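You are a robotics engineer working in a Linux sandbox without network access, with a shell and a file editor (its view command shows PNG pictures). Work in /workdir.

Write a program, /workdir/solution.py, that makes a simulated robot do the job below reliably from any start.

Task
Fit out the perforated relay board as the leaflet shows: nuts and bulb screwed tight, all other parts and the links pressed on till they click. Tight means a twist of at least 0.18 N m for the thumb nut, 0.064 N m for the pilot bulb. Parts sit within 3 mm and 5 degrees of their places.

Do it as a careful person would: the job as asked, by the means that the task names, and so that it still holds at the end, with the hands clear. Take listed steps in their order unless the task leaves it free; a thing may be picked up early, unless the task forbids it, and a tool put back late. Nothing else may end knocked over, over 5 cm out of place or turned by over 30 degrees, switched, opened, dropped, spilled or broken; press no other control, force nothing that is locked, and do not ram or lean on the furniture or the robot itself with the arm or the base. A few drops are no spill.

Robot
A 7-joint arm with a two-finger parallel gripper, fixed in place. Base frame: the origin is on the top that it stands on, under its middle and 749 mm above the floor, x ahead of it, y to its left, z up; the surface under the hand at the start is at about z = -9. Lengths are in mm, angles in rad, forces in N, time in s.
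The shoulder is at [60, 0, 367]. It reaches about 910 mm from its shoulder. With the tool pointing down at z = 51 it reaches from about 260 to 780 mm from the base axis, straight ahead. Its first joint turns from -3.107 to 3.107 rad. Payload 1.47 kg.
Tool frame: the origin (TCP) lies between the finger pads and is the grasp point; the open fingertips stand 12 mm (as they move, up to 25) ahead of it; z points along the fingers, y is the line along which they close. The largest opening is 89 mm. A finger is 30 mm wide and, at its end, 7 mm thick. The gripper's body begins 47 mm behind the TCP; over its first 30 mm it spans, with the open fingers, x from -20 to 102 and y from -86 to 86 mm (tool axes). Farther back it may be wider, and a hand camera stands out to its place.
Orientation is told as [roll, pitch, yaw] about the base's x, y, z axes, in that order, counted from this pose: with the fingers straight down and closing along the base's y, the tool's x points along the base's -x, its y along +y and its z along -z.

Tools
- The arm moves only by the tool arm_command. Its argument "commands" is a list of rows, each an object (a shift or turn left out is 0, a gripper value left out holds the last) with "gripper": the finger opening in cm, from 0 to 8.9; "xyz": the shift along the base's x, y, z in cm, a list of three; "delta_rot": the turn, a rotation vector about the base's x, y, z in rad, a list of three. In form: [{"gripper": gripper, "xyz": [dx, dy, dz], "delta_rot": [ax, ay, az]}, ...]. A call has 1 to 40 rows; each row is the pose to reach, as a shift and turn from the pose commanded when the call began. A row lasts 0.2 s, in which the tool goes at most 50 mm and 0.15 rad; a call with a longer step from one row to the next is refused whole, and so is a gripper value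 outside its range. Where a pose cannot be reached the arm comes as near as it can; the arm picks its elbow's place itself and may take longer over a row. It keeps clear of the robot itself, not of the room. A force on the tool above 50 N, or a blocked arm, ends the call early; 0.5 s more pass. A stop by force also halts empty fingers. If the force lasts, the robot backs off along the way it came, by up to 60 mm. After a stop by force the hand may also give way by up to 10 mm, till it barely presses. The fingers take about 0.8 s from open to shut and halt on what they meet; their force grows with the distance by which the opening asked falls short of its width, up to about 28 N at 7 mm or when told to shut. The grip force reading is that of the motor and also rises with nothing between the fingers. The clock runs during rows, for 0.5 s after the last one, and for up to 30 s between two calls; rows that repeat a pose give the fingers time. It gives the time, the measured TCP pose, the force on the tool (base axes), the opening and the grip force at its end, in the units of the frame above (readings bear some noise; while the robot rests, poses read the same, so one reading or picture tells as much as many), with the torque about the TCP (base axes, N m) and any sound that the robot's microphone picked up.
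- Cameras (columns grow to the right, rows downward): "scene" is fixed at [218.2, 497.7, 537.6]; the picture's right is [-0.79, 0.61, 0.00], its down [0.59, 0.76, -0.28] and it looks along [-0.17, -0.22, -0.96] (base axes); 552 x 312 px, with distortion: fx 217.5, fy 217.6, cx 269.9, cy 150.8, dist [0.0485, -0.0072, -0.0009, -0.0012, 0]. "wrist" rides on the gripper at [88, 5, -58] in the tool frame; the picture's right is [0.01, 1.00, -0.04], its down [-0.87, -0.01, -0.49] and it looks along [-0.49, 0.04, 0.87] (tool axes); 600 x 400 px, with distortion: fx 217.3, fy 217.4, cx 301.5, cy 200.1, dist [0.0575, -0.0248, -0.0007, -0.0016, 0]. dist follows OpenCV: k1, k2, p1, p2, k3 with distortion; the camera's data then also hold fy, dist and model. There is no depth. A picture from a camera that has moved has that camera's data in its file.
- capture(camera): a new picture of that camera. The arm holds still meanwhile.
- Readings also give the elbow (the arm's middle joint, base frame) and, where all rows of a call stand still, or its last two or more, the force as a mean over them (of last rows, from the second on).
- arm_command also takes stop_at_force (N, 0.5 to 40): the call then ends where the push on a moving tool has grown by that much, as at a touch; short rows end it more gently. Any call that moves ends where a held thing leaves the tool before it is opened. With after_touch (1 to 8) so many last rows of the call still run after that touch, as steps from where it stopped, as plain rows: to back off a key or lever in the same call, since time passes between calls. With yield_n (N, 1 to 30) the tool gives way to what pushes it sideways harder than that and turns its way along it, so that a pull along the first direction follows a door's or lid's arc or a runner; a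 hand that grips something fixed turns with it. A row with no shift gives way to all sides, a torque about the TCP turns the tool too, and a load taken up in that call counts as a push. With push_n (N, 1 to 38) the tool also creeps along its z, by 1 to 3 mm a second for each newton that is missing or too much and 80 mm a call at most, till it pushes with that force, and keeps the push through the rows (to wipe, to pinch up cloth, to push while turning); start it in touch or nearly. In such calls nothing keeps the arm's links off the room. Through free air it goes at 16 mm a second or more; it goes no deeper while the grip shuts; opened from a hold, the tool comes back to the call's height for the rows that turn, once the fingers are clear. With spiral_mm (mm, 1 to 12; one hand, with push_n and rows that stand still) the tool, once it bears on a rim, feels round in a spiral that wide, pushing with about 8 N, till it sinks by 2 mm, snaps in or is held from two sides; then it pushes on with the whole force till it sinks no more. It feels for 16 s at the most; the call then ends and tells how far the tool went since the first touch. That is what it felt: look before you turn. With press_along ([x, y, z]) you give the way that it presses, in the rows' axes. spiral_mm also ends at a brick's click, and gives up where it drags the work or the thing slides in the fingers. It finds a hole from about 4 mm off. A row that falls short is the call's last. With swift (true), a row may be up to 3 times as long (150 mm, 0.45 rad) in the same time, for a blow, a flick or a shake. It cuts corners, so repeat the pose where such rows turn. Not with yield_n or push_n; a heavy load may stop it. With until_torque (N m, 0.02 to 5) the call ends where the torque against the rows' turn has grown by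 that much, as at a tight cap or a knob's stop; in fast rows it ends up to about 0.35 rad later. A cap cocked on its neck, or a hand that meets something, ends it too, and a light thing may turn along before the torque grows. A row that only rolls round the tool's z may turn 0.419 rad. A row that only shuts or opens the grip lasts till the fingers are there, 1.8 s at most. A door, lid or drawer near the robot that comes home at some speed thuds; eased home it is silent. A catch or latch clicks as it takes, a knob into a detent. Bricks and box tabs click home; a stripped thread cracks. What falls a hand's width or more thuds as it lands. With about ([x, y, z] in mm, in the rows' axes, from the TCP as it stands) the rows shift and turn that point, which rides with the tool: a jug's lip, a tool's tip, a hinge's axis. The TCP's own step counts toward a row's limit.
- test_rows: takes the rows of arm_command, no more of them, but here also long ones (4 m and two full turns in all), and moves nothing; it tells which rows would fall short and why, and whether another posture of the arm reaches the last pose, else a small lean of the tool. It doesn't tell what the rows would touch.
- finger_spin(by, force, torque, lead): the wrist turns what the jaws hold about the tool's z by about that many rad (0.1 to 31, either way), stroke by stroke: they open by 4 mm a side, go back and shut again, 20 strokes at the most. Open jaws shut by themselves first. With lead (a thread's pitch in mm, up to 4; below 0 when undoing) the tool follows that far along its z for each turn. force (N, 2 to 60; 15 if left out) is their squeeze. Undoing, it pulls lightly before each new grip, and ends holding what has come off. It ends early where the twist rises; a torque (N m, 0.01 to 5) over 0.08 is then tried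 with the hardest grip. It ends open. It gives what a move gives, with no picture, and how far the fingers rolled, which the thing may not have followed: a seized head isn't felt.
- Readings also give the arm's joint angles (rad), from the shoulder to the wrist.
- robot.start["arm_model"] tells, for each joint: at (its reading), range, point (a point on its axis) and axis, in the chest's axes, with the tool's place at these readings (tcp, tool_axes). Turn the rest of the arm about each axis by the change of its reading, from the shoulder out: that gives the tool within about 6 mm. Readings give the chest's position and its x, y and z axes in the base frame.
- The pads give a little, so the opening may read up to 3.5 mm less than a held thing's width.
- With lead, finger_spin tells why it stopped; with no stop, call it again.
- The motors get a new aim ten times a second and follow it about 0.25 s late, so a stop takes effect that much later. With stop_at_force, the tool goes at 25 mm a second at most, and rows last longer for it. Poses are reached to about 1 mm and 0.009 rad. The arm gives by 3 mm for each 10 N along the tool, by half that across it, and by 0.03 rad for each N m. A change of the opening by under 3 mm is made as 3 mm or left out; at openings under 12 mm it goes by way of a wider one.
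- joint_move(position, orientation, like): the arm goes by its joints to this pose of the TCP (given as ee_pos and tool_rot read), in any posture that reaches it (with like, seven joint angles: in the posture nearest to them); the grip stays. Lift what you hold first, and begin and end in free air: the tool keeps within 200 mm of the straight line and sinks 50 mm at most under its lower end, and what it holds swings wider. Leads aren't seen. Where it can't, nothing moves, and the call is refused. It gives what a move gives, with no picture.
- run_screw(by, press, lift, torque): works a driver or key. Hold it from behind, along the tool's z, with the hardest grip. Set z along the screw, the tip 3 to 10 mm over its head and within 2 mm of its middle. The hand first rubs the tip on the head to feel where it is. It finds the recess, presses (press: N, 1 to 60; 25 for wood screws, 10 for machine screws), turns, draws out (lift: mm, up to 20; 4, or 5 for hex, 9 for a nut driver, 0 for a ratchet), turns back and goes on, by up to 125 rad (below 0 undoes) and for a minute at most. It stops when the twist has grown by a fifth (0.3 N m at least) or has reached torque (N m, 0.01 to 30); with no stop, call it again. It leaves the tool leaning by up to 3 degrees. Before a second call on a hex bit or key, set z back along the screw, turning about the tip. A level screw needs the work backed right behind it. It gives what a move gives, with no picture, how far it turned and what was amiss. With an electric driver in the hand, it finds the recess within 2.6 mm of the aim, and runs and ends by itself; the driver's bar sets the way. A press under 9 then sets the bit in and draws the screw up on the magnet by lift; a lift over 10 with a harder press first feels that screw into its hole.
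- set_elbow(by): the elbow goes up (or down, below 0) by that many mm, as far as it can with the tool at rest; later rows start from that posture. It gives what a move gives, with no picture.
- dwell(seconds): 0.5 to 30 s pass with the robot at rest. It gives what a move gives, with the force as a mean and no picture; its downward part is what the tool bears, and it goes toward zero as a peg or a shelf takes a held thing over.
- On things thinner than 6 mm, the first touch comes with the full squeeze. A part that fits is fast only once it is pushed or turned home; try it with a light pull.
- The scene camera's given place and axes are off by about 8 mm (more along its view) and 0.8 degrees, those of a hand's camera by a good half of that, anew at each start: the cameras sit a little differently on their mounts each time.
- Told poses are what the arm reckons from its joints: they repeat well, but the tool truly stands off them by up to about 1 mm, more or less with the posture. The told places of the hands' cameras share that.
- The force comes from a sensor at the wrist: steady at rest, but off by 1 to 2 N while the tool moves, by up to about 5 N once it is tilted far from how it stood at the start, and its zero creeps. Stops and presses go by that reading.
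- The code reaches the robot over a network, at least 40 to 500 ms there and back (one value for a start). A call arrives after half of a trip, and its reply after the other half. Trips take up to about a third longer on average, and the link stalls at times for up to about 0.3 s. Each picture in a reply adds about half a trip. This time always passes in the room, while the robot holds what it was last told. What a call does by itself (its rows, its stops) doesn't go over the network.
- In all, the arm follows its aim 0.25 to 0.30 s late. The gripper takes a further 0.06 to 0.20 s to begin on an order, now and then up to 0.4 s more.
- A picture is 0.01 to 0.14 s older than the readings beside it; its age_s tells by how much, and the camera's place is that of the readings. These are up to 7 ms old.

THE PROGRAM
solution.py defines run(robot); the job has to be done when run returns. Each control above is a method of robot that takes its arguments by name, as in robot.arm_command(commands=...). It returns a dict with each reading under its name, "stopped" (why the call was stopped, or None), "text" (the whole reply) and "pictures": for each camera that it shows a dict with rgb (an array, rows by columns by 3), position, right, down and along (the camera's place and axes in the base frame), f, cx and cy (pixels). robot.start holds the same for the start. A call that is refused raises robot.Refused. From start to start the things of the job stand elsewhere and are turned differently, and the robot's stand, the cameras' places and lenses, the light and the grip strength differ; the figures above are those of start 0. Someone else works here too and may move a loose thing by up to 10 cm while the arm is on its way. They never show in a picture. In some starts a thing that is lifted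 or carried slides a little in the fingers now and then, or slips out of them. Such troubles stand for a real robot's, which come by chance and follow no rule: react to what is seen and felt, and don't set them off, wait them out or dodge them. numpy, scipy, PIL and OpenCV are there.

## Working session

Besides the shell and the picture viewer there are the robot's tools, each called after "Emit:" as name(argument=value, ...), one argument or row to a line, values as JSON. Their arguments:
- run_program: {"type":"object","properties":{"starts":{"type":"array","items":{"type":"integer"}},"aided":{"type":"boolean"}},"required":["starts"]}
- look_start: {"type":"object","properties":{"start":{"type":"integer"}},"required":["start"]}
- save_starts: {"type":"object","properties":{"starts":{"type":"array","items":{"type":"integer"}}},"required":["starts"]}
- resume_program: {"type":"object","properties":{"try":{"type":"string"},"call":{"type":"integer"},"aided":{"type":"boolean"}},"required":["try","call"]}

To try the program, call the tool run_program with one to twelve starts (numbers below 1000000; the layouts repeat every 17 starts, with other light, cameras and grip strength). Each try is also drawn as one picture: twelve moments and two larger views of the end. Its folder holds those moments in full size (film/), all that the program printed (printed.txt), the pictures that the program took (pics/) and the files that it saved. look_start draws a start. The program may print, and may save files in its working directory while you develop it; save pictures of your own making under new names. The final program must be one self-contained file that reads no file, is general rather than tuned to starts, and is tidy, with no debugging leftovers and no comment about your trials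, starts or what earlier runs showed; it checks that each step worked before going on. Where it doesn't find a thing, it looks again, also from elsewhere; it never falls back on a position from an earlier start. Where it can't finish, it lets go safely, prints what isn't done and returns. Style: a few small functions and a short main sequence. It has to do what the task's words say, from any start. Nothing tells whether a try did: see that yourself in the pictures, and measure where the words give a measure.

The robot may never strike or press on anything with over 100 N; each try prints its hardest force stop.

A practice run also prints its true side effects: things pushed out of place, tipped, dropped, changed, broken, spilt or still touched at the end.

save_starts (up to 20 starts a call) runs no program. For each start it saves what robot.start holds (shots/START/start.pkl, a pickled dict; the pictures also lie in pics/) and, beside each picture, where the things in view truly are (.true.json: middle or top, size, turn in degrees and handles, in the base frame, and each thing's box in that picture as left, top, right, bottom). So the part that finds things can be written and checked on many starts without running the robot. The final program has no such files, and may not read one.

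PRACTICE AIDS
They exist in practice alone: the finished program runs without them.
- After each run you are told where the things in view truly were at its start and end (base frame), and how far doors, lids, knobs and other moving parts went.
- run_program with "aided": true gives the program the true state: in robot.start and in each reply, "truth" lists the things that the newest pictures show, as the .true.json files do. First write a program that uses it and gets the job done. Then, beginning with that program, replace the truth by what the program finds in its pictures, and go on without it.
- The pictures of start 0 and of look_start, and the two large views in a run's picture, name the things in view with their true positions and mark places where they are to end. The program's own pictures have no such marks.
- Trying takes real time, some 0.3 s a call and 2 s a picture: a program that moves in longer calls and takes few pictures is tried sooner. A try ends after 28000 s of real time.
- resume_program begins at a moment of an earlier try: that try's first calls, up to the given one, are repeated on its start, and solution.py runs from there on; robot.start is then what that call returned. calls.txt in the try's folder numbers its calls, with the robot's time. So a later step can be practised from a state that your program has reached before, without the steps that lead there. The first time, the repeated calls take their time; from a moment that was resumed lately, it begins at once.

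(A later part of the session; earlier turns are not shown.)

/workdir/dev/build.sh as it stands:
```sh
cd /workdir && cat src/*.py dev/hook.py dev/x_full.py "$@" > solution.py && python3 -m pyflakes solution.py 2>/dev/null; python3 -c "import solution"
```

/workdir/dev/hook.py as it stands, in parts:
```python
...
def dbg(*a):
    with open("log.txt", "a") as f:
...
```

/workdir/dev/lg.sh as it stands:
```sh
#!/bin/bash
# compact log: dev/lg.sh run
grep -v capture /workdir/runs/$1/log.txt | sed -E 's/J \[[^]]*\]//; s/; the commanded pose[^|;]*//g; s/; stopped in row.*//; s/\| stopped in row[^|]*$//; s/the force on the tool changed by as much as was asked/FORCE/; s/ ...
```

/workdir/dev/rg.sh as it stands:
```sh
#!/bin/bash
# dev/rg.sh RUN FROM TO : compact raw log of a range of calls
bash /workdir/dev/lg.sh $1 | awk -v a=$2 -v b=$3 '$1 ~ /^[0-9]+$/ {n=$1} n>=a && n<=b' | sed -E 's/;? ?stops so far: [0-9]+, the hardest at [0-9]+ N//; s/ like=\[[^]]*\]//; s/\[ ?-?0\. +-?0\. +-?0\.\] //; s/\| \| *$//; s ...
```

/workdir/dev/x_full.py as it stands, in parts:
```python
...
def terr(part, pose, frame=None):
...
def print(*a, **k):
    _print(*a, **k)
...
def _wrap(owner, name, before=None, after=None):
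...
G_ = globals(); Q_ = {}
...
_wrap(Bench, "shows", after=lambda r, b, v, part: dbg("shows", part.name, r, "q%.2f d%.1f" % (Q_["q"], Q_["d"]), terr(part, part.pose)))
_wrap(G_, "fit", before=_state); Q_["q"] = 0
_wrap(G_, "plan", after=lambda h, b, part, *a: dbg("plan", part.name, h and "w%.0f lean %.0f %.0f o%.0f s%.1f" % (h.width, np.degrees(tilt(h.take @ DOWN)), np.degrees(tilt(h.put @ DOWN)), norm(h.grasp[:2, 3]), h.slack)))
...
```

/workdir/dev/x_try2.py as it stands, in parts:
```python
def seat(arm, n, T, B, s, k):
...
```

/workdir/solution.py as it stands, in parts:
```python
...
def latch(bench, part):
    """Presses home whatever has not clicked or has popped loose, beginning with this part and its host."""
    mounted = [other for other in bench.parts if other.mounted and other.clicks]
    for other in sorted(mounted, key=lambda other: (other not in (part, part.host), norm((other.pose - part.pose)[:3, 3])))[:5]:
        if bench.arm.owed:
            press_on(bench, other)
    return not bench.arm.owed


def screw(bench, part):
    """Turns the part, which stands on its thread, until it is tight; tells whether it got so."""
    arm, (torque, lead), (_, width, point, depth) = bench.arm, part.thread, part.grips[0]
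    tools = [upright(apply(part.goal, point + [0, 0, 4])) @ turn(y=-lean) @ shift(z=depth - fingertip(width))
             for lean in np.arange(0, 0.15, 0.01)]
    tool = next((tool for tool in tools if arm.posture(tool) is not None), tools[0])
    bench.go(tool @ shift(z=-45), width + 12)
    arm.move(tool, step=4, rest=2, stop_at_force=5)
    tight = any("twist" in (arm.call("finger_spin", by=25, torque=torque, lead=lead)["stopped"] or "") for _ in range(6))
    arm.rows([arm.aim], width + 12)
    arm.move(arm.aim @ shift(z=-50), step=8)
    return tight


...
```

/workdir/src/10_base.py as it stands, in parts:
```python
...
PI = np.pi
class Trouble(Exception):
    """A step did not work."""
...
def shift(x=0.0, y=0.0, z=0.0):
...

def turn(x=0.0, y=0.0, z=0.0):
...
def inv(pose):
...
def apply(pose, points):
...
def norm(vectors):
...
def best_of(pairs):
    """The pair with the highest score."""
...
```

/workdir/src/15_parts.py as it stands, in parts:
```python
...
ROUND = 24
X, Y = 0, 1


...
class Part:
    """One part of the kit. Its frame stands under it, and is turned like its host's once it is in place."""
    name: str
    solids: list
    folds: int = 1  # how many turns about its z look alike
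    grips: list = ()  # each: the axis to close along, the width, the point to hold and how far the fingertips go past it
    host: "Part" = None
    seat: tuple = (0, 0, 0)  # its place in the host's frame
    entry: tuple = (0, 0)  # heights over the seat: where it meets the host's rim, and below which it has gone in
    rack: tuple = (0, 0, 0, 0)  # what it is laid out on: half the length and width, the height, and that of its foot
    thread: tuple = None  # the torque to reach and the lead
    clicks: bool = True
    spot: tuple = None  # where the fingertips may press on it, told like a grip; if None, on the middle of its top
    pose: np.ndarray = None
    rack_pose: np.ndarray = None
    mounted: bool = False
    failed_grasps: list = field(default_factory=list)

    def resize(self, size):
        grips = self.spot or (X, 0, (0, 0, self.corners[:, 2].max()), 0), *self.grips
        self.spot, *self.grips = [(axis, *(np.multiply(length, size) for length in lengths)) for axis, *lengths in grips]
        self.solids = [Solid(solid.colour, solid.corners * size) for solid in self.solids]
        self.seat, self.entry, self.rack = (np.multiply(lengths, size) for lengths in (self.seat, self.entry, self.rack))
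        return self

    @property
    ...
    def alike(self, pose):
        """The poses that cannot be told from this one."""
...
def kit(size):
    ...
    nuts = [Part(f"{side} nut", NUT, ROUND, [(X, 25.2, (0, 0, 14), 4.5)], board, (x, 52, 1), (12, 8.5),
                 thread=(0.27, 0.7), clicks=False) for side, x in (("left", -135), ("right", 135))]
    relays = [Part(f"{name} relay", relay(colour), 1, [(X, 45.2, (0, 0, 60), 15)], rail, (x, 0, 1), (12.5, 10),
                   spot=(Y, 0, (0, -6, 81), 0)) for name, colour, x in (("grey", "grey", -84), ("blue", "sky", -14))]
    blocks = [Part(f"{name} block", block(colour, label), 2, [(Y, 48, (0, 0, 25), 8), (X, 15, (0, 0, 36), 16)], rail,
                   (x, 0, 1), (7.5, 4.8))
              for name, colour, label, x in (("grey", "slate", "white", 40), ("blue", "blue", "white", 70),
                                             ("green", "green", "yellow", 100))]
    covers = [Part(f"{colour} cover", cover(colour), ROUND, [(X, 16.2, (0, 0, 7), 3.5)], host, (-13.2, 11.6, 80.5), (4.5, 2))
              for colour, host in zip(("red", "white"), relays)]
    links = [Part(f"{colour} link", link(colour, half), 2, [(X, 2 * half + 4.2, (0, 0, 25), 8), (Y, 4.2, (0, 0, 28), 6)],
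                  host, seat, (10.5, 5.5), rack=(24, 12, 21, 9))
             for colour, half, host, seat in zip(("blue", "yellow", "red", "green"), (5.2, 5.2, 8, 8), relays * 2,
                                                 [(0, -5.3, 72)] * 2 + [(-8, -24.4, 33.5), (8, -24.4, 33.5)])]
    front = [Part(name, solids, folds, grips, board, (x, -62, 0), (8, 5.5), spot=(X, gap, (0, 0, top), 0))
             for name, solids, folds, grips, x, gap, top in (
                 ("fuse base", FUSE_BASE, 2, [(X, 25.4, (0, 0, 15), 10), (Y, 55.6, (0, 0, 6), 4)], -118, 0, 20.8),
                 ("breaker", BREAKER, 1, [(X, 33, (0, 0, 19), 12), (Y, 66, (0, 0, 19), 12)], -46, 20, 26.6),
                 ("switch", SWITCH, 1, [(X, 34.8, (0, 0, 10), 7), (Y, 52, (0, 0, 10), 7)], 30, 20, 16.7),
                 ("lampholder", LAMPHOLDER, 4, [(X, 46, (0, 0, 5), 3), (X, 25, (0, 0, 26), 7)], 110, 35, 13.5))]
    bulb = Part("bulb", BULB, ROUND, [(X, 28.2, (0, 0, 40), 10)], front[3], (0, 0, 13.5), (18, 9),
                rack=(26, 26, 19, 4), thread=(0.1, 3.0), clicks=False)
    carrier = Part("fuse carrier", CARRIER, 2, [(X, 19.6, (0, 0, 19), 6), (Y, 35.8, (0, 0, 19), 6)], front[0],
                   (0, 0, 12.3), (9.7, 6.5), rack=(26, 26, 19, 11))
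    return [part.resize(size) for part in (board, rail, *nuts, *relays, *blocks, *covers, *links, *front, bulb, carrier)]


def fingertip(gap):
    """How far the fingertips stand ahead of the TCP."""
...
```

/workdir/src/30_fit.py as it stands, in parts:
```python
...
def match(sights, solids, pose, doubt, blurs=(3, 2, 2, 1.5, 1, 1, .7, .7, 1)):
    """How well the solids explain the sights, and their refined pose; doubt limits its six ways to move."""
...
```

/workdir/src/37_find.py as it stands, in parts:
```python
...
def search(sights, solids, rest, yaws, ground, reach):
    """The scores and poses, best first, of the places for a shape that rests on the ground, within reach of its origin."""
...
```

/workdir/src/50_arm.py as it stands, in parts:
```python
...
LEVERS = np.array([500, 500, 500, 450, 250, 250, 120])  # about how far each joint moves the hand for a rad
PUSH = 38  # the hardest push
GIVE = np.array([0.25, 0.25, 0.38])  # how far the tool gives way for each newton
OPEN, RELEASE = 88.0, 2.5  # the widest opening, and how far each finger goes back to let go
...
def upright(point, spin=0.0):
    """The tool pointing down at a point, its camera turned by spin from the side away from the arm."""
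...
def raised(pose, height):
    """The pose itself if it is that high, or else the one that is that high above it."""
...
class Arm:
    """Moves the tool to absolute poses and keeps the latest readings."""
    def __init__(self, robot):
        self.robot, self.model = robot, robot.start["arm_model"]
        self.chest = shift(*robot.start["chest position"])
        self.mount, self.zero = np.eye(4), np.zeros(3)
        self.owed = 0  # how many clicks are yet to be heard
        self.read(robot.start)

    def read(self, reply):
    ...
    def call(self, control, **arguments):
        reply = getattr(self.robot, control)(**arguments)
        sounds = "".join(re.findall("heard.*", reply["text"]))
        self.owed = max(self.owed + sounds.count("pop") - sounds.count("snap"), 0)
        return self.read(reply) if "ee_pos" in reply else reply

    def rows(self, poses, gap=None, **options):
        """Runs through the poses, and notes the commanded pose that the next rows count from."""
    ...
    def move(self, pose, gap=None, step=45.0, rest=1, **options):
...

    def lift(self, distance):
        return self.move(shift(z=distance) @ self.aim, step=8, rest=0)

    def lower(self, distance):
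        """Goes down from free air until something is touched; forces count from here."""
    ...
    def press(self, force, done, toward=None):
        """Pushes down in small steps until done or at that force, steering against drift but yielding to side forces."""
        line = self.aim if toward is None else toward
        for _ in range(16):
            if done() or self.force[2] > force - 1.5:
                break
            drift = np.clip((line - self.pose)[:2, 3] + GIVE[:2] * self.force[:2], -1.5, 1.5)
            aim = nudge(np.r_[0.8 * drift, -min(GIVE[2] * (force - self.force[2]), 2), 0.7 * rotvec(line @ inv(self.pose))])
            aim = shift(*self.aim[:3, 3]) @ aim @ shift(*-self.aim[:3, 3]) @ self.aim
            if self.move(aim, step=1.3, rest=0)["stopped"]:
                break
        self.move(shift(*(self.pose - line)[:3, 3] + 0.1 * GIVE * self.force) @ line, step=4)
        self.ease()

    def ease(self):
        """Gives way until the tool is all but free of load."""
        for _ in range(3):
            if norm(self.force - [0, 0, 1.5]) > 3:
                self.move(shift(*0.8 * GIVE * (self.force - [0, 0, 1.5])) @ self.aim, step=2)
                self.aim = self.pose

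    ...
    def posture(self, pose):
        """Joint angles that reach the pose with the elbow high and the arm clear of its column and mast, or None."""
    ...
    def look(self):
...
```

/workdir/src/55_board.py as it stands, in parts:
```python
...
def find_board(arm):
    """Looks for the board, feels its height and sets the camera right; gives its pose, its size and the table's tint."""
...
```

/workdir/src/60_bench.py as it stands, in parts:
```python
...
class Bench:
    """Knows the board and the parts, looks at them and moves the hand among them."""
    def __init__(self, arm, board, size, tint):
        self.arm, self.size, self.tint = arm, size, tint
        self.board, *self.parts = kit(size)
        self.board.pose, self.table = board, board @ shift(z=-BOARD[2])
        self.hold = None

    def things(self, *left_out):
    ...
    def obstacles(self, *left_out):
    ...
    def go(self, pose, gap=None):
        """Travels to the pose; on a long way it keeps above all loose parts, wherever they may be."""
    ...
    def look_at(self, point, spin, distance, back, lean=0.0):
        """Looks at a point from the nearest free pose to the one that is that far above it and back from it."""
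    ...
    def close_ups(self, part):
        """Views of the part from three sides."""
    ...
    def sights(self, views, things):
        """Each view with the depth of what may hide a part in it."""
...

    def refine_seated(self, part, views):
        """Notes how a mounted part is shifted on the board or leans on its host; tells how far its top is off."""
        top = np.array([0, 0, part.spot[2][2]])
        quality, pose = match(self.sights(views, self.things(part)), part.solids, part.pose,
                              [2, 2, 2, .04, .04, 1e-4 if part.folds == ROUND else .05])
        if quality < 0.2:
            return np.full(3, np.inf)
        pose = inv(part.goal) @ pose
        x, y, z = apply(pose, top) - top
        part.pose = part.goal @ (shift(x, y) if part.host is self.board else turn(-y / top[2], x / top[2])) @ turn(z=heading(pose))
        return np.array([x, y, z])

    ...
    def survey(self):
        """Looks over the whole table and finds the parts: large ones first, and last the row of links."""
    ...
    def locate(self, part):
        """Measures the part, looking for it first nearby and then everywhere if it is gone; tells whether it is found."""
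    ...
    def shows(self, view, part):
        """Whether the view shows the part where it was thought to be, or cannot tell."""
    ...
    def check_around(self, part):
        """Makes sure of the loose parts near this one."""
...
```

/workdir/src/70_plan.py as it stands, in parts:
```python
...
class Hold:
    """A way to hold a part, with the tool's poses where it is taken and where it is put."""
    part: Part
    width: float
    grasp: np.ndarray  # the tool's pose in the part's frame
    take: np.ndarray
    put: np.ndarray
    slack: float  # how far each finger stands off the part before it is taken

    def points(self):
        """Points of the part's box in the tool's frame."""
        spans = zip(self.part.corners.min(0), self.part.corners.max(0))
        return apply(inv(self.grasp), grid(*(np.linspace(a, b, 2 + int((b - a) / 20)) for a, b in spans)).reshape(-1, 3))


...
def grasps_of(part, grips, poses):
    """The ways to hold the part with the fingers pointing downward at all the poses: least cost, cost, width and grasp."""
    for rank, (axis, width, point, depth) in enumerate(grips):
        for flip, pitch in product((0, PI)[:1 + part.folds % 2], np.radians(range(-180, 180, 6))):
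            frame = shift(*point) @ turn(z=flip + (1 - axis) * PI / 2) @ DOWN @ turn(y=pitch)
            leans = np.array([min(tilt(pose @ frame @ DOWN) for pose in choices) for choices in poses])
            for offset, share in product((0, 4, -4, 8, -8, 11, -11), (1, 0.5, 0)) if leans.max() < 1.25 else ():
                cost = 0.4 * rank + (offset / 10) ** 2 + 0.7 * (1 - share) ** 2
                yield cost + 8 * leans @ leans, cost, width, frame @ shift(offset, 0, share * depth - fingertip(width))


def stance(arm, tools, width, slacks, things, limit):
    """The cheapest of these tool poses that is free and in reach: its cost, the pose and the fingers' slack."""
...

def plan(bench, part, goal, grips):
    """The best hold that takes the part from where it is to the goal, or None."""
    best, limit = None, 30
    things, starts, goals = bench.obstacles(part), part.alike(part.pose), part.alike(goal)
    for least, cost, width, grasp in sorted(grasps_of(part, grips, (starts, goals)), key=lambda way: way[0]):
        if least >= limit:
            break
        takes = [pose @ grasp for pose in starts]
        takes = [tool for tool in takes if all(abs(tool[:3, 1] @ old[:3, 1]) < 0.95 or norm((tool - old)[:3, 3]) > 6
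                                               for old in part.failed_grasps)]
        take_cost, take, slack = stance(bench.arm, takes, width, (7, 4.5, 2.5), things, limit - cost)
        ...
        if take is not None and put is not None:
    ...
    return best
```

```bash
cd /workdir && grep -E "^(796|797|803|807) " runs/018_start46/log.txt | cut -d'|' -f2- ; grep -E "^(624|625|626|627) " runs/018_start34/log.txt | cut -c1-420; grep -E "^(85[2-9]) " runs/018_start41/log.txt | cut -c1-520; grep -h "spiral_mm" runs/018_*/log.txt | cut -d'|' -f2- | cut -c1-260 | sort | uniq | head -8
```

```text
 stopped in row 10: the force on the tool changed by as much as was asked; the commanded pose now lies on the row's line, as far along as the tool got | stopped in row 10: the force on the tool changed by as much as was asked; the commanded pose now lies on the row's line, as far along as the tool got
 stopped in row 2: the force on the tool passed its limit at 78 N (the readings are from after the stop); the commanded pose is now the measured one | stops so far: 1, the hardest at 78 N ; stopped in row 2: the force on the tool passed its limit at 78 N (the readings are from after the stop); the commanded pose is now the measured one
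 stopped in row 9: the force on the tool changed by as much as was asked; the commanded pose now lies on the row's line, as far along as the tool got | stops so far: 1, the hardest at 78 N ; stopped in row 9: the force on the tool changed by as much as was asked; the commanded pose now lies on the row's line, as far along as the tool got
 stopped in row 3: the force on the tool passed its limit at 77 N (the readings are from after the stop); the commanded pose is now the measured one | mean force: [-1.04, 1.64, 8.16] ; stops so far: 3, the hardest at 78 N ; stopped in row 3: the force on the tool passed its limit at 77 N (the readings are from after the stop); the commanded pose is now the measured one
624 1238 1311.2 arm_com n9 [ -0.1 -0.1 -20.3] [0. 0. 0.] g-1 stop_at_force=5 -> [21.2 402.7 52.2] [-0.002 -0.012 -2.606] F [-0.4 -1.2 0.5] [0.19 -0.06 0.01] g 34.3 0.0 J [1.4 0.4 0.2 2.5 -0.3 0.3 1.3] |  | mean force: [-0.5, -1.15, 0.37]
625 1239 1312.4 arm_com n1 [0. 0. 0.] [0. 0. 0.] g0.0 -> [21.8 403.8 52.8] [-0.002 -0.01 -2.606] F [-0.3 -0.9 1.2] [0.2 -0.07 0.01] g 20.0 27.7 J [1.4 0.4 0.2 2.5 -0.3 0.3 1.3] | stopped in row 1: the force on the tool passed its limit at 50 N (the readings are from after the stop); the commanded pose is now the measured one | mean force: [-0.34, -1.46, 1.53] ; stops so far: 1, the hardest at 50 N ; stopped in row 1:
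626 1239 1313.5 arm_com n3 [ 0. 0. 20.] [-0. 0. 0.] g-1 -> [22.0 403.1 71.8] [0.0 -0.01 -2.606] F [-0.3 -1.2 0.4] [0.19 -0.05 0.0] g 20.0 0.1 J [1.4 0.4 0.2 2.5 -0.2 0.3 1.3] |  | stops so far: 1, the hardest at 50 N
627 1240 1314.5 arm_com n2 [ 0.2 0.1 25. ] [-0. 0. 0.] g-1 -> [22.0 402.8 97.5] [0.0 -0.01 -2.606] F [-0.5 -1.1 0.2] [0.18 -0.07 0.01] g 20.0 0.1 J [1.4 0.3 0.3 2.5 -0.2 0.4 1.3] |  | stops so far: 1, the hardest at 50 N
852 1571 1662.6 arm_com n7 [ 0. 0. 44.9] [-0. 0. 0.] g-1 -> [139.4 -240.2 130.1] [0.005 0.0 1.943] F [-0.1 -1.0 -0.6] [0.17 0.03 0.02] g 32.9 0.1 J [-1.2 -0.3 -0.0 3.0 -0.0 0.4 -0.0] |  | 
853 1571 1663.5 joint_m position=[ 139.21 -241.37 128.61] orientation=[ 0. -0. 1.89] like=[-1.25 -0.25 0. 3.01 0. 0.38 0. ] -> [139.1 -241.3 128.4] [0.002 0.002 1.887] F [0.0 -0.5 -1.0] [0.11 0.05 0.02] g 32.9 0.1 J [-1.3 -0.3 0.0 3.0 -0.0 0.4 0.0] |  | 
854 1572 1664.8 arm_com n2 [0. 0. 0.] [0. 0. 0.] g4.01 -> [139.1 -241.5 128.5] [0.002 0.0 1.885] F [-0.3 -0.7 -0.6] [0.13 0.0 0.01] g 39.6 0.2 J [-1.3 -0.3 0.0 3.0 -0.0 0.4 0.0] |  | mean force: [-0.14, -0.71, -0.43]
855 1573 1668.2 arm_com n14 [ 0. 0. -45.] [0. 0. 0.] g-1 stop_at_force=5 -> [138.8 -241.4 83.8] [0.002 0.0 1.885] F [0.1 -0.6 -0.3] [0.11 0.06 0.01] g 39.6 0.1 J [-1.3 0.0 -0.0 3.0 -0.0 0.1 0.0] |  | mean force: [0.01, -0.42, -0.15]
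856 1593 1697.4 finger_ by=25 torque=0.1 lead=3.0 -> [138.6 -240.9 80.4] [0.007 -0.003 -0.727] F [-0.3 -0.4 -0.4] [0.13 -0.05 0.03] g 27.4 27.7 J [-0.8 0.0 -0.4 3.0 0.2 0.1 2.5] | it has come off its thread and is still held | heard: pop ; fingers rolled: 8.901 ; strokes: 4 ; stopped: it has come off its thread and is still held
857 1609 1721.9 finger_ by=25 torque=0.1 lead=3.0 -> [139.4 -241.5 80.8] [0.003 -0.007 0.045] F [0.0 -0.7 -0.3] [0.13 0.02 0.02] g 40.0 0.0 J [-0.7 0.0 -0.5 3.0 0.2 0.1 1.7] | the twist at the wrist rose to the torque asked for | mean force: [-0.13, -0.65, -0.38] ; fingers rolled: 2.67 ; strokes: 3 ; stopped: the twist at the wrist rose to the torque asked for
858 1610 1722.7 arm_com n1 [0. 0. 0.] [-0. -0. 0.] g4.01 -> [139.4 -241.5 80.8] [0.003 -0.007 0.045] F [0.0 -0.7 -0.7] [0.13 0.03 0.02] g 40.0 0.1 J [-0.7 0.0 -0.5 3.0 0.2 0.1 1.7] |  | mean force: [-0.09, -0.72, -0.47]
859 1611 1724.9 arm_com n8 [-0.3 -0.2 50. ] [-0. -0. 0.] g-1 -> [138.3 -241.6 130.9] [0.003 -0.007 0.045] F [-0.2 -0.5 -0.7] [0.09 0.01 0.01] g 40.0 0.1 J [-0.8 -0.3 -0.5 3.0 -0.4 0.4 2.1] |  | 
  | mean force: [-0.09, 0.98, 6.75] ; the tool went since the first touch: [7.4, 1.9, -3.2] ; stops so far: 5, the hardest at 78 N
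  | mean force: [0.27, 0.96, 6.96] ; the tool went since the first touch: [-0.6, -0.4, -3.0] ; stops so far: 5, the hardest at 78 N
 stopped in row 3: the force on the tool passed its limit at 64 N (the readings are from after the stop); the commanded pose is now the measured one | mean force: [-0.15, 1.27, 5.86] ; stops so far: 5, the hardest at 78 N ; stopped in row 3: the force on the t
 stopped in row 3: the force on the tool passed its limit at 77 N (the readings are from after the stop); the commanded pose is now the measured one | mean force: [-1.04, 1.64, 8.16] ; stops so far: 3, the hardest at 78 N ; stopped in row 3: the force on the t
 stopped in row 8: it sank and bears again, or is held from two sides; the commanded pose is now the measured one | mean force: [-0.03, 0.17, 7.17] ; the tool went since the first touch: [-2.7, 1.5, -6.4] ; heard: snap ; stopped in row 8: it sank and bears aga
 stopped in row 8: it sank and bears again, or is held from two sides; the commanded pose is now the measured one | mean force: [-0.04, 0.01, 6.85] ; the tool went since the first touch: [-2.6, 1.7, -6.5] ; heard: snap ; stopped in row 8: it sank and bears aga
 stopped in row 8: it sank and bears again, or is held from two sides; the commanded pose is now the measured one | mean force: [-0.62, 0.88, 6.71] ; the tool went since the first touch: [-1.4, 2.5, -5.0] ; stopped in row 8: it sank and bears again, or is held
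 stopped in row 8: it sank and bears again, or is held from two sides; the commanded pose is now the measured one | mean force: [-0.73, 1.17, 7.25] ; the tool went since the first touch: [-0.4, -0.5, -0.8] ; stops so far: 5, the hardest at 78 N ; stopped in ro
```

```bash
cd /workdir && bash dev/rg.sh 018_start46 503 511 200; echo; bash dev/rg.sh 018_start41 484 497 200; cat tmp/t12.py; wc -l dev/mock.py
```

```text
503 n17 [ 0. 0. -16.4] saf=4 -> [382.6 -98.4 120.4] [0.005 -0.035 2.361] F [0.1 0.3 0.3] [-0.07 0.05 -0.02] g 15.7 27.9 | row 15: FORCE
 # t 0.8 (-0.5 0.4) o1
504 n2 [0.5 0.2 0. ] -> [382.6 -98.4 120.4] [0.005 -0.035 2.361] F [0.0 0.3 0.3] [-0.1 0.03 -0.03] g 15.7 28.1 
505 n2 [-0.1 -0.1 -2. ] -> [383.0 -98.6 120.2] [0.005 -0.035 2.361] F [-0.9 0.8 5.0] [-0.1 0.1 -0.02] g 15.7 28.7 
506 n2 [-0.6 0.2 -2. ] -> [383.1 -98.7 120.0] [0.004 -0.033 2.362] F [-1.6 1.6 9.9] [-0.07 0.13 -0.02] g 15.7 28.0 
507 n2 [-0.8 0.4 -2. ] -> [383.1 -98.7 119.2] [0.009 -0.028 2.365] F [-1.4 0.0 10.3] [-0.18 0.04 -0.15] g 15.7 27.3 | | heard: snap
508 n3 [ 2.1 -0.9 5.2] -> [382.9 -99.1 119.3] [0.005 -0.031 2.367] F [-0.2 -0.3 0.0] [-0.25 0.01 -0.03] g 15.7 28.0 
 # p10/2 -0.3 (-0.0 1.0) o0
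509 n1 [-0. 0. 0.] g2.07 -> [383.1 -98.9 119.6] [0.005 -0.031 2.367] F [0.3 0.6 -0.7] [-0.11 0.06 -0.03] g 20.3 0.0 | | ; heard: pop
 # EVENT pop 509
510 n4 [ 0.6 -0.4 22.3] -> [383.8 -99.1 141.3] [0.005 -0.031 2.367] F [0.4 0.4 -0.2] [-0.09 0.09 -0.02] g 20.3 0.2 
 # PRESS_ON white cover
 # plan white cover w0 lean 2 2 o0 s7.0
511 joint_m [382.68 -99.04 149.08] [-0.01 -0.03 2.89] -> [382.7 -98.8 150.1] [-0.014 -0.035 2.885] F [0.6 0.2 -1.0] [-0.05 0.12 -0.03] g 20.3 0.1 

484 n2 [-1. 0.6 -2. ] -> [326.2 -216.3 121.3] [0.003 -0.017 2.203] F [-0.3 0.5 11.4] [0.17 0.12 0.01] g 15.5 27.8 
485 n2 [-1.2 0.4 -2. ] -> [326.2 -216.4 121.2] [0.0 -0.014 2.202] F [1.0 1.0 15.4] [0.19 0.12 0.0] g 15.5 27.8 
486 n2 [-1. 0.6 -2. ] -> [326.3 -216.6 121.0] [0.002 -0.021 2.213] F [1.3 1.7 19.7] [0.24 0.04 -0.01] g 15.5 28.1 
487 n2 [-1. 0.9 -2. ] -> [326.1 -216.5 121.0] [0.002 -0.018 2.213] F [1.9 1.0 20.8] [0.14 0.09 0.0] g 15.5 28.3 
488 n2 [-0.7 0.7 -2. ] -> [326.3 -216.6 120.0] [-0.002 -0.019 2.206] F [1.7 1.6 24.2] [0.12 0.05 -0.01] g 15.5 27.9 
489 n2 [-0.9 0.9 -2. ] -> [326.5 -216.4 119.5] [0.003 -0.007 2.205] F [2.7 0.7 25.4] [-0.03 0.01 -0.07] g 15.5 28.3 | | heard: snap
490 n6 [ 7.6 -4.7 14.3] [-0.01 -0.01 0. ] -> [326.7 -216.3 120.6] [0.007 -0.023 2.206] F [0.5 -1.0 0.3] [0.18 0.09 0.01] g 15.5 28.2 | | heard: pop
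 # EVENT pop 490
 # p25/3 -0.3 (-0.1 1.2) o1
491 n1 [-0. 0. 0.] g2.11 -> [326.7 -216.3 120.5] [0.007 -0.023 2.206] F [0.2 -0.9 -0.2] [0.15 0.07 0.01] g 20.7 0.0 
492 n4 [ 0.3 -0.3 22.5] -> [327.5 -217.4 143.1] [0.007 -0.021 2.206] F [0.0 -0.6 -0.3] [0.11 0.03 0.02] g 20.7 0.0 
 # PRESS_ON white cover
 # plan white cover w0 lean 1 1 o0 s7.0
493 n1 [ 0. -0. 15.] -> [326.3 -216.7 157.9] [0.007 -0.021 2.206] F [0.2 -0.7 -0.1] [0.12 0.08 0.01] g 20.7 0.2 
494 joint_m [ 326. -215.97 157.92] [-0. -0.02 2.47] -> [325.9 -215.9 157.9] [-0.005 -0.021 2.471] F [0.6 -0.5 -0.2] [0.11 0.12 0.02] g 20.7 0.1 
495 n2 [ 0. -0. -7.3] g0.0 -> [326.4 -216.2 151.2] [-0.005 -0.021 2.47] F [0.3 -0.5 0.5] [0.1 0.08 0.01] g 0.0 22.5 
496 n6 [ -0.2 0.2 -15. ] saf=5 -> [325.3 -215.8 135.5] [-0.005 -0.021 2.47] F [0.3 -0.7 -0.1] [0.12 0.08 0.03] g 0.0 23.0 
497 n13 [ 0. 0. -13.] saf=4 -> [325.7 -216.0 129.0] [-0.005 -0.021 2.47] F [0.4 -0.5 0.5] [0.11 0.1 0.01] g 0.0 22.1 | row 8: FORCE
 # t o1
# kinematic smoke test of the whole flow with perception stubbed
import pickle,os,numpy as np,sys,time
src=open('dev/mock.py').read().split("os.makedirs")[0]; exec(src)
os.makedirs('/tmp/mock',exist_ok=True); os.chdir('/tmp/mock'); open('log.txt','w')
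exec(open('/workdir/solution.py').read())
n=int(sys.argv[1]); r='/workdir/runs/015_start%d/'%n; B,s,M=pickle.load(open(r+'cal.pkl','rb')); T=pickle.load(open(r+'truth.pkl','rb'))
rb=Robot(n%17); ac=rb.arm_command
def cmd(commands,**k):
    q=ac(commands,**k)
    if commands[-1].get('gripper')==0 and W: rb.r['finger_gap']=q['finger_gap']=W[-1].width-1
    q['text']='heard: snap' if k.get('stop_at_force')==4 else ''
    P=shift(*q['ee_pos']); P[:3,:3]=Rotation.from_euler('xyz',q['tool_rot']).as_matrix()@TOOL_ZERO[:3,:3]; j=arm.solve(P,np.array(rb.r['joint angles']))
    if j is not None: rb.r['joint angles']=q['joint angles']=j.tolist()
    return q
JT=[0,0]
def jm(position,orientation,like):
    JT[0]+=1; JT[1]+=abs(np.subtract(like,rb.r['joint angles'])).max()/.9+.8
    rb.r.update({'ee_pos':position,'tool_rot':orientation,'joint angles':like}); return dict(rb.r)
rb.joint_move=jm
rb.arm_command=cmd; rb.finger_spin=lambda **k: dict(rb.r,stopped='twist'); W=[]
_wrap(G_,'pick',before=lambda b,h: W.append(h))
_tr=Arm.travel
def tr(self,pose,floor,things=(STAND,),gap=None,load=()):
    try: return _tr(self,pose,floor,things,gap,load)
    except Trouble:
        print('from',self.aim[:3,3].round(),self.joints,'to',pose[:3,3].round(),self.posture(pose),floor)
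        points=np.vstack([hand_points(self.gap,0,12),*load])
        for h in min(self.aim[2,3],pose[2,3])+np.arange(0,400,30):
            a,e=raised(self.aim,h),raised(pose,h); f,l=self.solve(a,self.joints),self.solve(e,self.posture(pose))
            print(round(h),f,l,*([round(min(apply(t,points)[:,2].min() for t in self.sweep(f,l))),[(i,round(c)) for i,th in enumerate(things) if (c:=min(clearance(apply(t,points),[th],15) for t in self.sweep(f,l)))<15]] if f is not None and l is not None else ()))
        sys.exit()
Arm.travel=tr
arm=Arm(rb); b=Bench(arm,B,s,np.array([0,-.2,-.5])); t0=time.time()
if len(sys.argv)>2: b.survey(); b.measure(b.parts[0]); b.seek(b.parts[3]); b.shows(b.look(),b.parts[3]); print(time.time()-t0)
read_hues=lambda *a:0
[b.look_down(apply(b.table,(x,y,0)),side) for x,side,ys in SURVEY for y in ys]
for p in b.parts:
    k=tn(p.name)+{'left nut':' 0','right nut':' 1'}.get(p.name,''); t=T.get(k) or dict(centre=apply(B,(470,-20,0)),yaw=0); p.pose=shift(*t['centre'][:2],b.table[2,3]+p.rack[3])@turn(z=np.radians(t['yaw']))@shift(y=-7.6*('relay' in k)); p.rack_pose=p.pose if p.rack[3] else None
Bench.refine_seated=lambda *a:np.zeros(3); Bench.measure=lambda self,p:(self.close_ups(p),True)[1]; Bench.shows=lambda *a:True
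for p in b.parts:
    try: fit(b,p); p.clicks and press_on(b,p)
    except Trouble as e: print(p.name,e)
print([p.name for p in b.parts if p.clicks and not plan(b,p,p.pose,[p.spot])])
print(n,time.time()-t0,_N,JT)
22 dev/mock.py
```

```bash
cd /workdir && cat > tmp/u1.py <<'E'
import re,sys,numpy as np
for r in sys.argv[1:]:
    L=[l for l in open('runs/%s/log.txt'%r) if ' arm_com ' in l]
    out=[]
    F=[np.array(re.search(r' F \[([^]]*)\] \[([^]]*)\]',l).group(1).split(),float) for l in L]
    for i in range(1,len(L)-1):
        d=np.array(re.search(r' n\d+ \[([^]]*)\]',L[i]).group(1).split(),float)
        if F[i-1][2]>11 and d[2]>2: out.append('%.0f>%.1f/%.1f'%(F[i-1][2],F[i][2],np.hypot(*F[i][:2])))
    print(r,' '.join(out))
E
python3 tmp/u1.py 018_start34 018_start41 018_start46
```

```text
018_start34 15>2.2/2.4 21>-2.0/0.8 25>-3.0/0.9 26>-3.0/0.6 26>-2.5/1.6 22>1.1/2.8 16>1.3/2.3 12>-1.8/0.1 40>0.0/0.9 39>0.1/0.8 40>0.0/0.9 20>-3.0/0.2 13>0.3/0.9 13>-0.5/0.5 16>3.5/1.7
018_start41 18>-2.9/1.2 20>-3.0/1.7 24>-2.5/0.8 25>0.3/1.1 23>1.0/1.1 15>0.1/0.4 14>1.9/0.9 18>-4.7/1.6 14>-0.9/1.0 15>-0.4/0.1
018_start46 17>-3.0/0.6 18>0.1/0.3 20>-3.0/3.2 26>-2.9/0.9 13>0.7/0.1 16>-2.5/0.8 13>0.6/0.4 12>0.1/0.6 20>-1.6/0.6 16>-0.8/0.9 14>-0.2/1.3 40>-0.8/1.1 38>7.6/2.3 42>-0.7/1.2 40>-0.4/0.9 39>-0.6/1.3 42>-0.6/1.1 19>-1.1/0.9 17>-0.5/1.1
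```

```bash
cd /workdir && cp -r src old/src_018 && python3 - <<'E'
import re
def sub(f,a,b,n=1):
    s=open(f).read(); assert s.count(a)>=1,(f,a); open(f,'w').write(s.replace(a,b) if n==0 else s.replace(a,b,n))
P='src/15_parts.py'
sub(P,"X, Y = 0, 1\n","X, Y = 0, PI / 2\nLEAN, PUSH = 9, 38  # the forces that ease a part onto its seat, and that press it home\n")
sub(P,"# each: the axis to close along,","# each: the way to close along,")
sub(P,"    clicks: bool = True\n","    clicks: bool = True\n    forces: tuple = (LEAN, PUSH)  # to use while it is held\n")
sub(P,"""host, (-13.2, 11.6, 80.5), (4.5, 2))
              for colour, host in""","""host, (-13.2, 11.6, 80.5), (4.5, 2),
                   forces=(LEAN, 0)) for colour, host in""")
sub(P,"""[(X, 46, (0, 0, 5), 3), (X, 25, (0, 0, 26), 7)], 110""","""[(k * PI / 8, 25, (0, 0, 25), 7) for k in (0, 2, 1, 3)], 110""")
sub(P,"rack=(26, 26, 19, 11))","rack=(26, 26, 19, 11), forces=(22, PUSH))")
A='src/50_arm.py'
sub(A,"PUSH = 38  # the hardest push\n","")
sub(A,"        self.owed = 0  # how many clicks are yet to be heard\n","        self.owed, self.popped = 0, False  # how many clicks are yet to be heard; whether something came loose\n")
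sub(A,"""        return self.read(reply) if "ee_pos" in reply else reply
""","""        self.popped = bool(self.owed) and (self.popped or "pop" in sounds)
        return self.read(reply) if "ee_pos" in reply else reply
""")
sub(A,"    def lift(self, distance):","""    def grip(self):
        \"\"\"Shuts the fingers, and again if a jolt has halted them.\"\"\"
        for _ in range(3):
            if not self.rows([self.aim], 0)["stopped"]:
                break

    def lift(self, distance):""")
sub(A,"""            if self.move(aim, step=1.3, rest=0)["stopped"]:
                break
        self.move(shift(*(self.pose - line)[:3, 3] + 0.1 * GIVE * self.force) @ line, step=4)
        self.ease()
""","""            if self.move(aim, step=0.45, rest=0)["stopped"]:
                break
        if norm(self.force) > 3:
            self.move(shift(*(self.pose - line)[:3, 3] - 0.1 * GIVE * self.force) @ line, step=2.5)
            self.ease()
""")
sub(A,"[0, 0, 1.5]","[0, 0, 2]",0)
L='src/70_plan.py'
sub(L,"where it is taken and where it is put.","where it is taken and where it may be put.")
sub(L,"    put: np.ndarray\n","    puts: tuple\n")
sub(L,"turn(z=flip + (1 - axis) * PI / 2)","turn(z=flip + axis + PI / 2)")
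s=open(L).read()
s=s[:s.index("def plan(")]+'''def plan(bench, part, grips, *goals):
    """The best hold that takes the part from where it is to each goal, or None. A goal is a choice of poses."""
    best, limit = None, 30
    things, starts = bench.obstacles(part), part.alike(part.pose)
    for least, cost, width, grasp in sorted(grasps_of(part, grips, (starts, *goals)), key=lambda way: way[0]):
        if least >= limit:
            break
        takes = [pose @ grasp for pose in starts]
        takes = [tool for tool in takes if all(abs(tool[:3, 1] @ old[:3, 1]) < 0.95 or norm((tool - old)[:3, 3]) > 6
                                               for old in part.failed_grasps)]
        take_cost, take, slack = stance(bench.arm, takes, width, (7, 4.5, 2.5), things, limit - cost)
        cost += take_cost
        put_costs, puts, _ = zip(*(stance(bench.arm, goal @ grasp, width, (RELEASE,), things, limit - cost) for goal in goals))
        if all(tool is not None for tool in (take, *puts)) and cost + sum(put_costs) < limit:
            best, limit = Hold(part, width, grasp, take, puts, slack), cost + sum(put_costs)
    return best
'''
open(L,'w').write(s)
B='src/60_bench.py'
sub(B,"def refine_seated(self, part, views):","def refine_seated(self, part):")
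sub(B,"match(self.sights(views, self.things(part)), part.solids, part.pose,\n                              [2, 2, 2,","match(self.sights(self.close_ups(part), self.things(part)), part.solids, part.pose,\n                              [2, 2, 2,")
E
cat > src/80_work.py <<'E'


# ---------------------------------------------------------------- handling the parts

def clear_of(hold):
    """How far the tool must draw back along itself to have the fingertips clear of the part."""
    return fingertip(hold.width) - apply(inv(hold.grasp), hold.part.corners)[:, 2].min()


def check_held(bench):
    if not max(bench.hold.width - 4.5, 1) < bench.arm.gap < bench.hold.width + 2.5:
        raise Trouble("it is not in the fingers as it should be")


def pick(bench, hold):
    arm, part = bench.arm, hold.part
    above = hold.take @ shift(z=-clear_of(hold) - 8)
    bench.go(above @ shift(z=-22), max(hold.width + 2 * hold.slack, 12))
    if not bench.shows(bench.look(), part):
        raise Trouble("it has moved")
    arm.move(above, rest=2)
    if arm.move(hold.take, step=3, rest=2, stop_at_force=5)["stopped"] and norm((arm.pose - hold.take)[:3, 3]) > 2:
        part.failed_grasps.append(hold.take)
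        arm.move(above, step=8)
        raise Trouble("something is in the fingers' way")
    arm.grip()
    bench.hold = hold
    check_held(bench)
    arm.lift(20)
    arm.move(arm.aim @ shift(z=-25))
    check_held(bench)


def release(bench):
    hold, bench.hold = bench.hold, None
    bench.arm.rows([bench.arm.aim], max(hold.width + 2 * RELEASE, bench.arm.gap + 3))
    bench.arm.move(bench.arm.aim @ shift(z=-clear_of(hold) - 15), step=8)


def set_down(bench, tool):
    if norm((bench.arm.pose - tool)[:3, 3]) > 3:
        bench.go(shift(z=30) @ tool)
        bench.arm.lower(33)
    bench.hold.part.pose = tool @ inv(bench.hold.grasp)
    release(bench)


def let_go(bench):
    """Puts what is still in the fingers back where it was taken, or notes where it fell."""
    arm, hold = bench.arm, bench.hold
    if hold:
        arm.grip()
        if arm.gap > 1:
            set_down(bench, hold.take)
        else:
            hold.part.pose = shift(*(arm.pose - hold.take)[:2, 3]) @ hold.take @ inv(hold.grasp)
            bench.hold = None
            arm.lift(40)


def slide(bench):
    """How far the held part has slid down in the fingers, as the camera sees it."""
    view, hold = bench.arm.look(), bench.hold
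    pose = view.tool @ inv(hold.grasp)
    doubt = [*(0.7 - 0.55 * abs(hold.grasp[:2, 1])), 4, .003, .003, .003]
    fits = [match([(view, view.fingers)], hold.part.solids, shift(z=z) @ pose, doubt, (3, 2, 1.5, 1, 1)) for z in (0, -5, 5)]
    quality, drop = best_of((quality - 0.01 * abs(pose - seen)[2, 3], (pose - seen)[2, 3]) for quality, seen in fits)
    return drop if quality > 0.1 and abs(drop) > 2 else 0


def offer(bench, tool, insist):
    """Lowers the held part onto its pegs or into its holes, leaning and feeling round if it insists; tells whether it is in."""
    arm, part = bench.arm, bench.hold.part
    rim, inside = part.entry

    def entered():
        return arm.pose[2, 3] < tool[2, 3] + inside or part.clicks and not arm.owed

    bench.go(shift(z=rim + 20) @ tool)
    check_held(bench)
    arm.move(shift(z=rim + 9) @ tool, step=4, rest=2, stop_at_force=5)
    arm.lower(rim + 12)
    check_held(bench)
    if not entered():
        inside += slide(bench)
    if insist and not entered():
        arm.press(part.forces[0], entered)
    if insist and not entered():
        stop = arm.rows([arm.aim] * 8, push_n=8, press_along=[0, 0, -1], spiral_mm=3.5)["stopped"]
        inside += 3.5 if "sank" in (stop or "") else -np.inf
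        arm.ease()
    if entered():
        return True
    arm.lift(15)
    return False


def mount(bench):
    """Carries the held part to its seat and presses it on."""
    arm, puts, part = bench.arm, bench.hold.puts, bench.hold.part
    arm.owed = int(part.clicks)
    tries = [(tool, False) for tool in puts[1:]] + [(tool, True) for tool in puts]
    if not any(offer(bench, *way) for way in tries):
        raise Trouble("it does not go on")
    if arm.owed and part.forces[1]:
        lowest = min(arm.pose[2, 3], puts[0][2, 3]) - 4
        arm.press(part.forces[1], lambda: not arm.owed or arm.pose[2, 3] < lowest)
        if arm.owed and (arm.pose - puts[0])[2, 3] - slide(bench) > part.entry[1] + 1:
            arm.lift(20)
            raise Trouble("it does not go down")
    part.pose, part.mounted = part.goal, True
    release(bench)


def press_on(bench, part):
    """Presses on a mounted part with the fingertips until all has clicked."""
    arm, hold = bench.arm, plan(bench, part, [part.spot], part.alike(part.pose))
    if hold:
        above = shift(z=8) @ hold.puts[0]
        bench.go(above @ shift(z=-clear_of(hold) - 15), hold.width)
        arm.move(above, step=4, rest=2, stop_at_force=5)
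        arm.lower(13)
        arm.press(PUSH + 2, lambda: not arm.owed or arm.pose[2, 3] < above[2, 3] - 14)
        arm.move(arm.aim @ shift(z=-clear_of(hold) - 15), step=8)


def latch(bench, part):
    """Presses the part home if it has not clicked, and whatever has popped loose: first its host, then its neighbours."""
    mounted = [other for other in bench.parts if other.mounted and other.clicks]
    for other in sorted(mounted, key=lambda other: (other not in (part, part.host), norm((other.pose - part.pose)[:3, 3])))[:5]:
        if bench.arm.popped or bench.arm.owed and other is part:
            press_on(bench, other)
    if bench.arm.owed:
        raise Trouble("it does not click")


def screw(bench, part):
    """Turns the part, which stands on its thread, until it is tight."""
    arm, (torque, lead), (_, width, point, depth) = bench.arm, part.thread, part.grips[0]
    tools = [upright(apply(part.goal, point + [0, 0, 4])) @ turn(y=-lean) @ shift(z=depth - fingertip(width))
             for lean in np.arange(0, 0.15, 0.01)]
    tool = next((tool for tool in tools if arm.posture(tool) is not None), tools[0])
    for _ in range(8):
        bench.go(tool @ shift(z=-45), width + 12)
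        arm.move(tool, step=4, rest=2, stop_at_force=5)
        stop = arm.call("finger_spin", by=25, torque=torque, lead=lead)["stopped"] or ""
        arm.rows([arm.aim], width + 12)
        arm.move(arm.aim @ shift(z=-50), step=8)
        latch(bench, part)
        if "twist" in stop:
            return
        if "jaws" in stop:
            break
    raise Trouble("it does not get tight")


def fit(bench, part):
    """Brings a part from wherever it lies to its seat and makes it fast."""
    bench.check_host(part.host)
    bench.check_around(part)
    if not bench.locate(part):
        raise Trouble("it is not to be found")
    goals = part.alike(part.goal)
    hold = plan(bench, part, part.grips, *([goals[::2], goals[1::2]] if part.folds == 4 else [goals]))
    if hold is None:
        raise Trouble("there is no way to hold it")
    pick(bench, hold)
    mount(bench)
    (screw if part.thread else latch)(bench, part)
    if norm(bench.refine_seated(part) * [1, 1, 0.6]) > 3:
        if not (part.clicks or part.thread):
            raise Trouble("it is not in its place")
        print(f"{part.name}: fast, but not seen in its place")


def run(robot):
    arm = Arm(robot)
    bench = Bench(arm, *find_board(arm))
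    bench.survey()
    bench.board.mounted = True
    for part in bench.parts:
        for attempt in range(5):
            try:
                let_go(bench)
                if part.mounted or not part.host.mounted or attempt == 4:
                    break
                fit(bench, part)
            except (Trouble, robot.Refused) as trouble:
                print(f"{part.name}: {trouble}")
                part.mounted &= part.clicks and not arm.owed
        if not part.mounted:
            print("Not done:", part.name)
    arm.move(raised(arm.aim, bench.table[2, 3] + 250))
E
cat >> src/60_bench.py <<'E'

    def check_host(self, host):
        """Measures a part that is to take another, unless it is fast on the board and has taken one already."""
        proven = host.host is self.board and any(part.mounted and part.host is host for part in self.parts)
        if host is not self.board and not proven:
            self.refine_seated(host)
E
python3 - <<'E'
s=open('/workdir/dev/x_full.py').read()
s=s.replace("h.put @","h.puts[0] @").replace("h.put)","h.puts[0])")
s+='''
def _final(r, robot):
    if not robot.start.get("truth"): return
    b = BENCH[0]; res = {}
    nominal = lambda p: p.pose if p is b.board else nominal(p.host) @ shift(*p.seat)
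    for x, y in ((-130, 40), (-90, -70), (90, -70), (130, 50)):
        b.look_at(apply(b.board.pose, (x, y, 60)), 0, 45, 45)
        for p in b.parts:
            e = terr(p, nominal(p))
            if e != "-" and not ("nut" in p.name and abs(float(e[1:].split()[0])) > 200): res[p.name] = e
    dbg("===== FINAL", *("%s%s" % ("".join(w[:3] for w in p.name.split()), res.get(p.name, "-")) for p in b.parts))
_wrap(G_, "run", after=_final)
'''
open('/workdir/dev/x_full.py','w').write(s)
E
bash dev/build.sh && (timeout 500 python3 tmp/t12.py 33 | tail -5; grep "plan lamp" /tmp/mock/log.txt)
```

```text
   # plan lampholder w26 lean 0 0 o0 s7.0
   # plan lampholder w37 lean 0 0 o0 s7.0Traceback (most recent call last):
  File "/workdir/tmp/t12.py", line 43, in <module>
    print([p.name for p in b.parts if p.clicks and not plan(b,p,p.pose,[p.spot])])
                                                       ~~~~^^^^^^^^^^^^^^^^^^^^^
  File "<string>", line 1374, in g
  File "<string>", line 1109, in plan
  File "<string>", line 1084, in grasps_of
TypeError: __main__.shift() argument after * must be an iterable, not numpy.float64
```

```bash
cd /workdir && cat > dev/sub.py <<'E'
def sub(f,a,b,n=1):
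    s=open(f).read(); assert s.count(a)>=1,(f,a); open(f,'w').write(s.replace(a,b) if n==0 else s.replace(a,b,n))
def cut(f,a,b,new):
    "replace from a up to (not including) b; b None = to the end"
    s=open(f).read(); i=s.index(a); j=len(s) if b is None else s.index(b,i+1); open(f,'w').write(s[:i]+new+s[j:])
P,A,B,L,W,F,V,M,D=('src/%s.py'%n for n in '15_parts 50_arm 60_bench 70_plan 80_work 37_find 20_view 30_fit 55_board'.split())
E
python3 - <<'E'
exec(open('dev/sub.py').read())
sub(P,"    mounted: bool = False\n","    mounted: bool = False\n    done: bool = False\n")
sub(W,'''    if bench.arm.owed:
        raise Trouble("it does not click")
''','''    return not bench.arm.owed
''')
sub(W,"Presses the part home if it has not clicked, and whatever has popped loose: first its host, then its neighbours.","Presses home the part if it has not clicked, and whatever has popped loose near it; tells whether all is fast.")
sub(W,"until it is tight.\"","until it is tight; tells whether it got so.\"")
cut(W,'''        if "twist" in stop:''',None,'''        if "twist" in stop or "jaws" in stop:
            break
    return "twist" in stop


def fetch(bench, part):
    """Finds the part and picks it up in a way that suits its seat. A square part may fit only after a quarter turn."""
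    bench.check_host(part.host)
    bench.check_around(part)
    if not bench.locate(part):
        raise Trouble("it is not to be found")
    goals = part.alike(part.goal)
    hold = plan(bench, part, part.grips, *([goals[::2], goals[1::2]] if part.folds == 4 else [goals]))
    if hold is None:
        raise Trouble("there is no way to hold it")
    pick(bench, hold)


def fasten(bench, part):
    """Makes the part fast and looks it over; a click or a tight thread counts for more than the look."""
    fast = screw(bench, part) if part.thread else latch(bench, part)
    in_place = norm(bench.refine_seated(part) * [1, 1, 0.6]) < 3
    part.mounted = part.done = bool(fast and (in_place or part.clicks or part.thread))
    if not (fast and in_place):
        raise Trouble("it is not seen in its place" if fast else "it is not fast")


def run(robot):
    arm = Arm(robot)
    bench = Bench(arm, *find_board(arm))
    bench.survey()
    for part in bench.parts:
        for attempt in range(5):
            try:
                let_go(bench)
                if part.done or not part.host.done or attempt == 4:
                    break
                if not part.mounted:
                    fetch(bench, part)
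                    mount(bench)
                fasten(bench, part)
            except (Trouble, robot.Refused) as trouble:
                print(f"{part.name}: {trouble}")
        if not part.done:
            print("Not done:", part.name)
    arm.move(raised(arm.aim, bench.table[2, 3] + 250))
''')
sub(B,"        self.hold = None\n","        self.hold, self.board.done = None, True\n")
sub('dev/x_full.py','_wrap(G_, "fit", before','_wrap(G_, "fetch", before')
sub('tmp/t12.py',"try: fit(b,p);","try: fetch(b,p); mount(b); fasten(b,p);")
sub('tmp/t12.py',"plan(b,p,p.pose,[p.spot])","plan(b,p,[p.spot],p.alike(p.pose))")
E
bash dev/build.sh && (timeout 560 python3 tmp/t12.py 33 | tail -5; grep "plan lamp" /tmp/mock/log.txt)
```

```text
['grey relay', 'blue relay', 'fuse base']
33 41.400920152664185 [664] [177, np.float64(369.1395467090865)]
   # plan lampholder w26 lean 0 0 o0 s7.0
   # plan lampholder w37 lean 0 0 o0 s7.0
   # plan lampholder w37 lean 6 6 o3 s7.0
```

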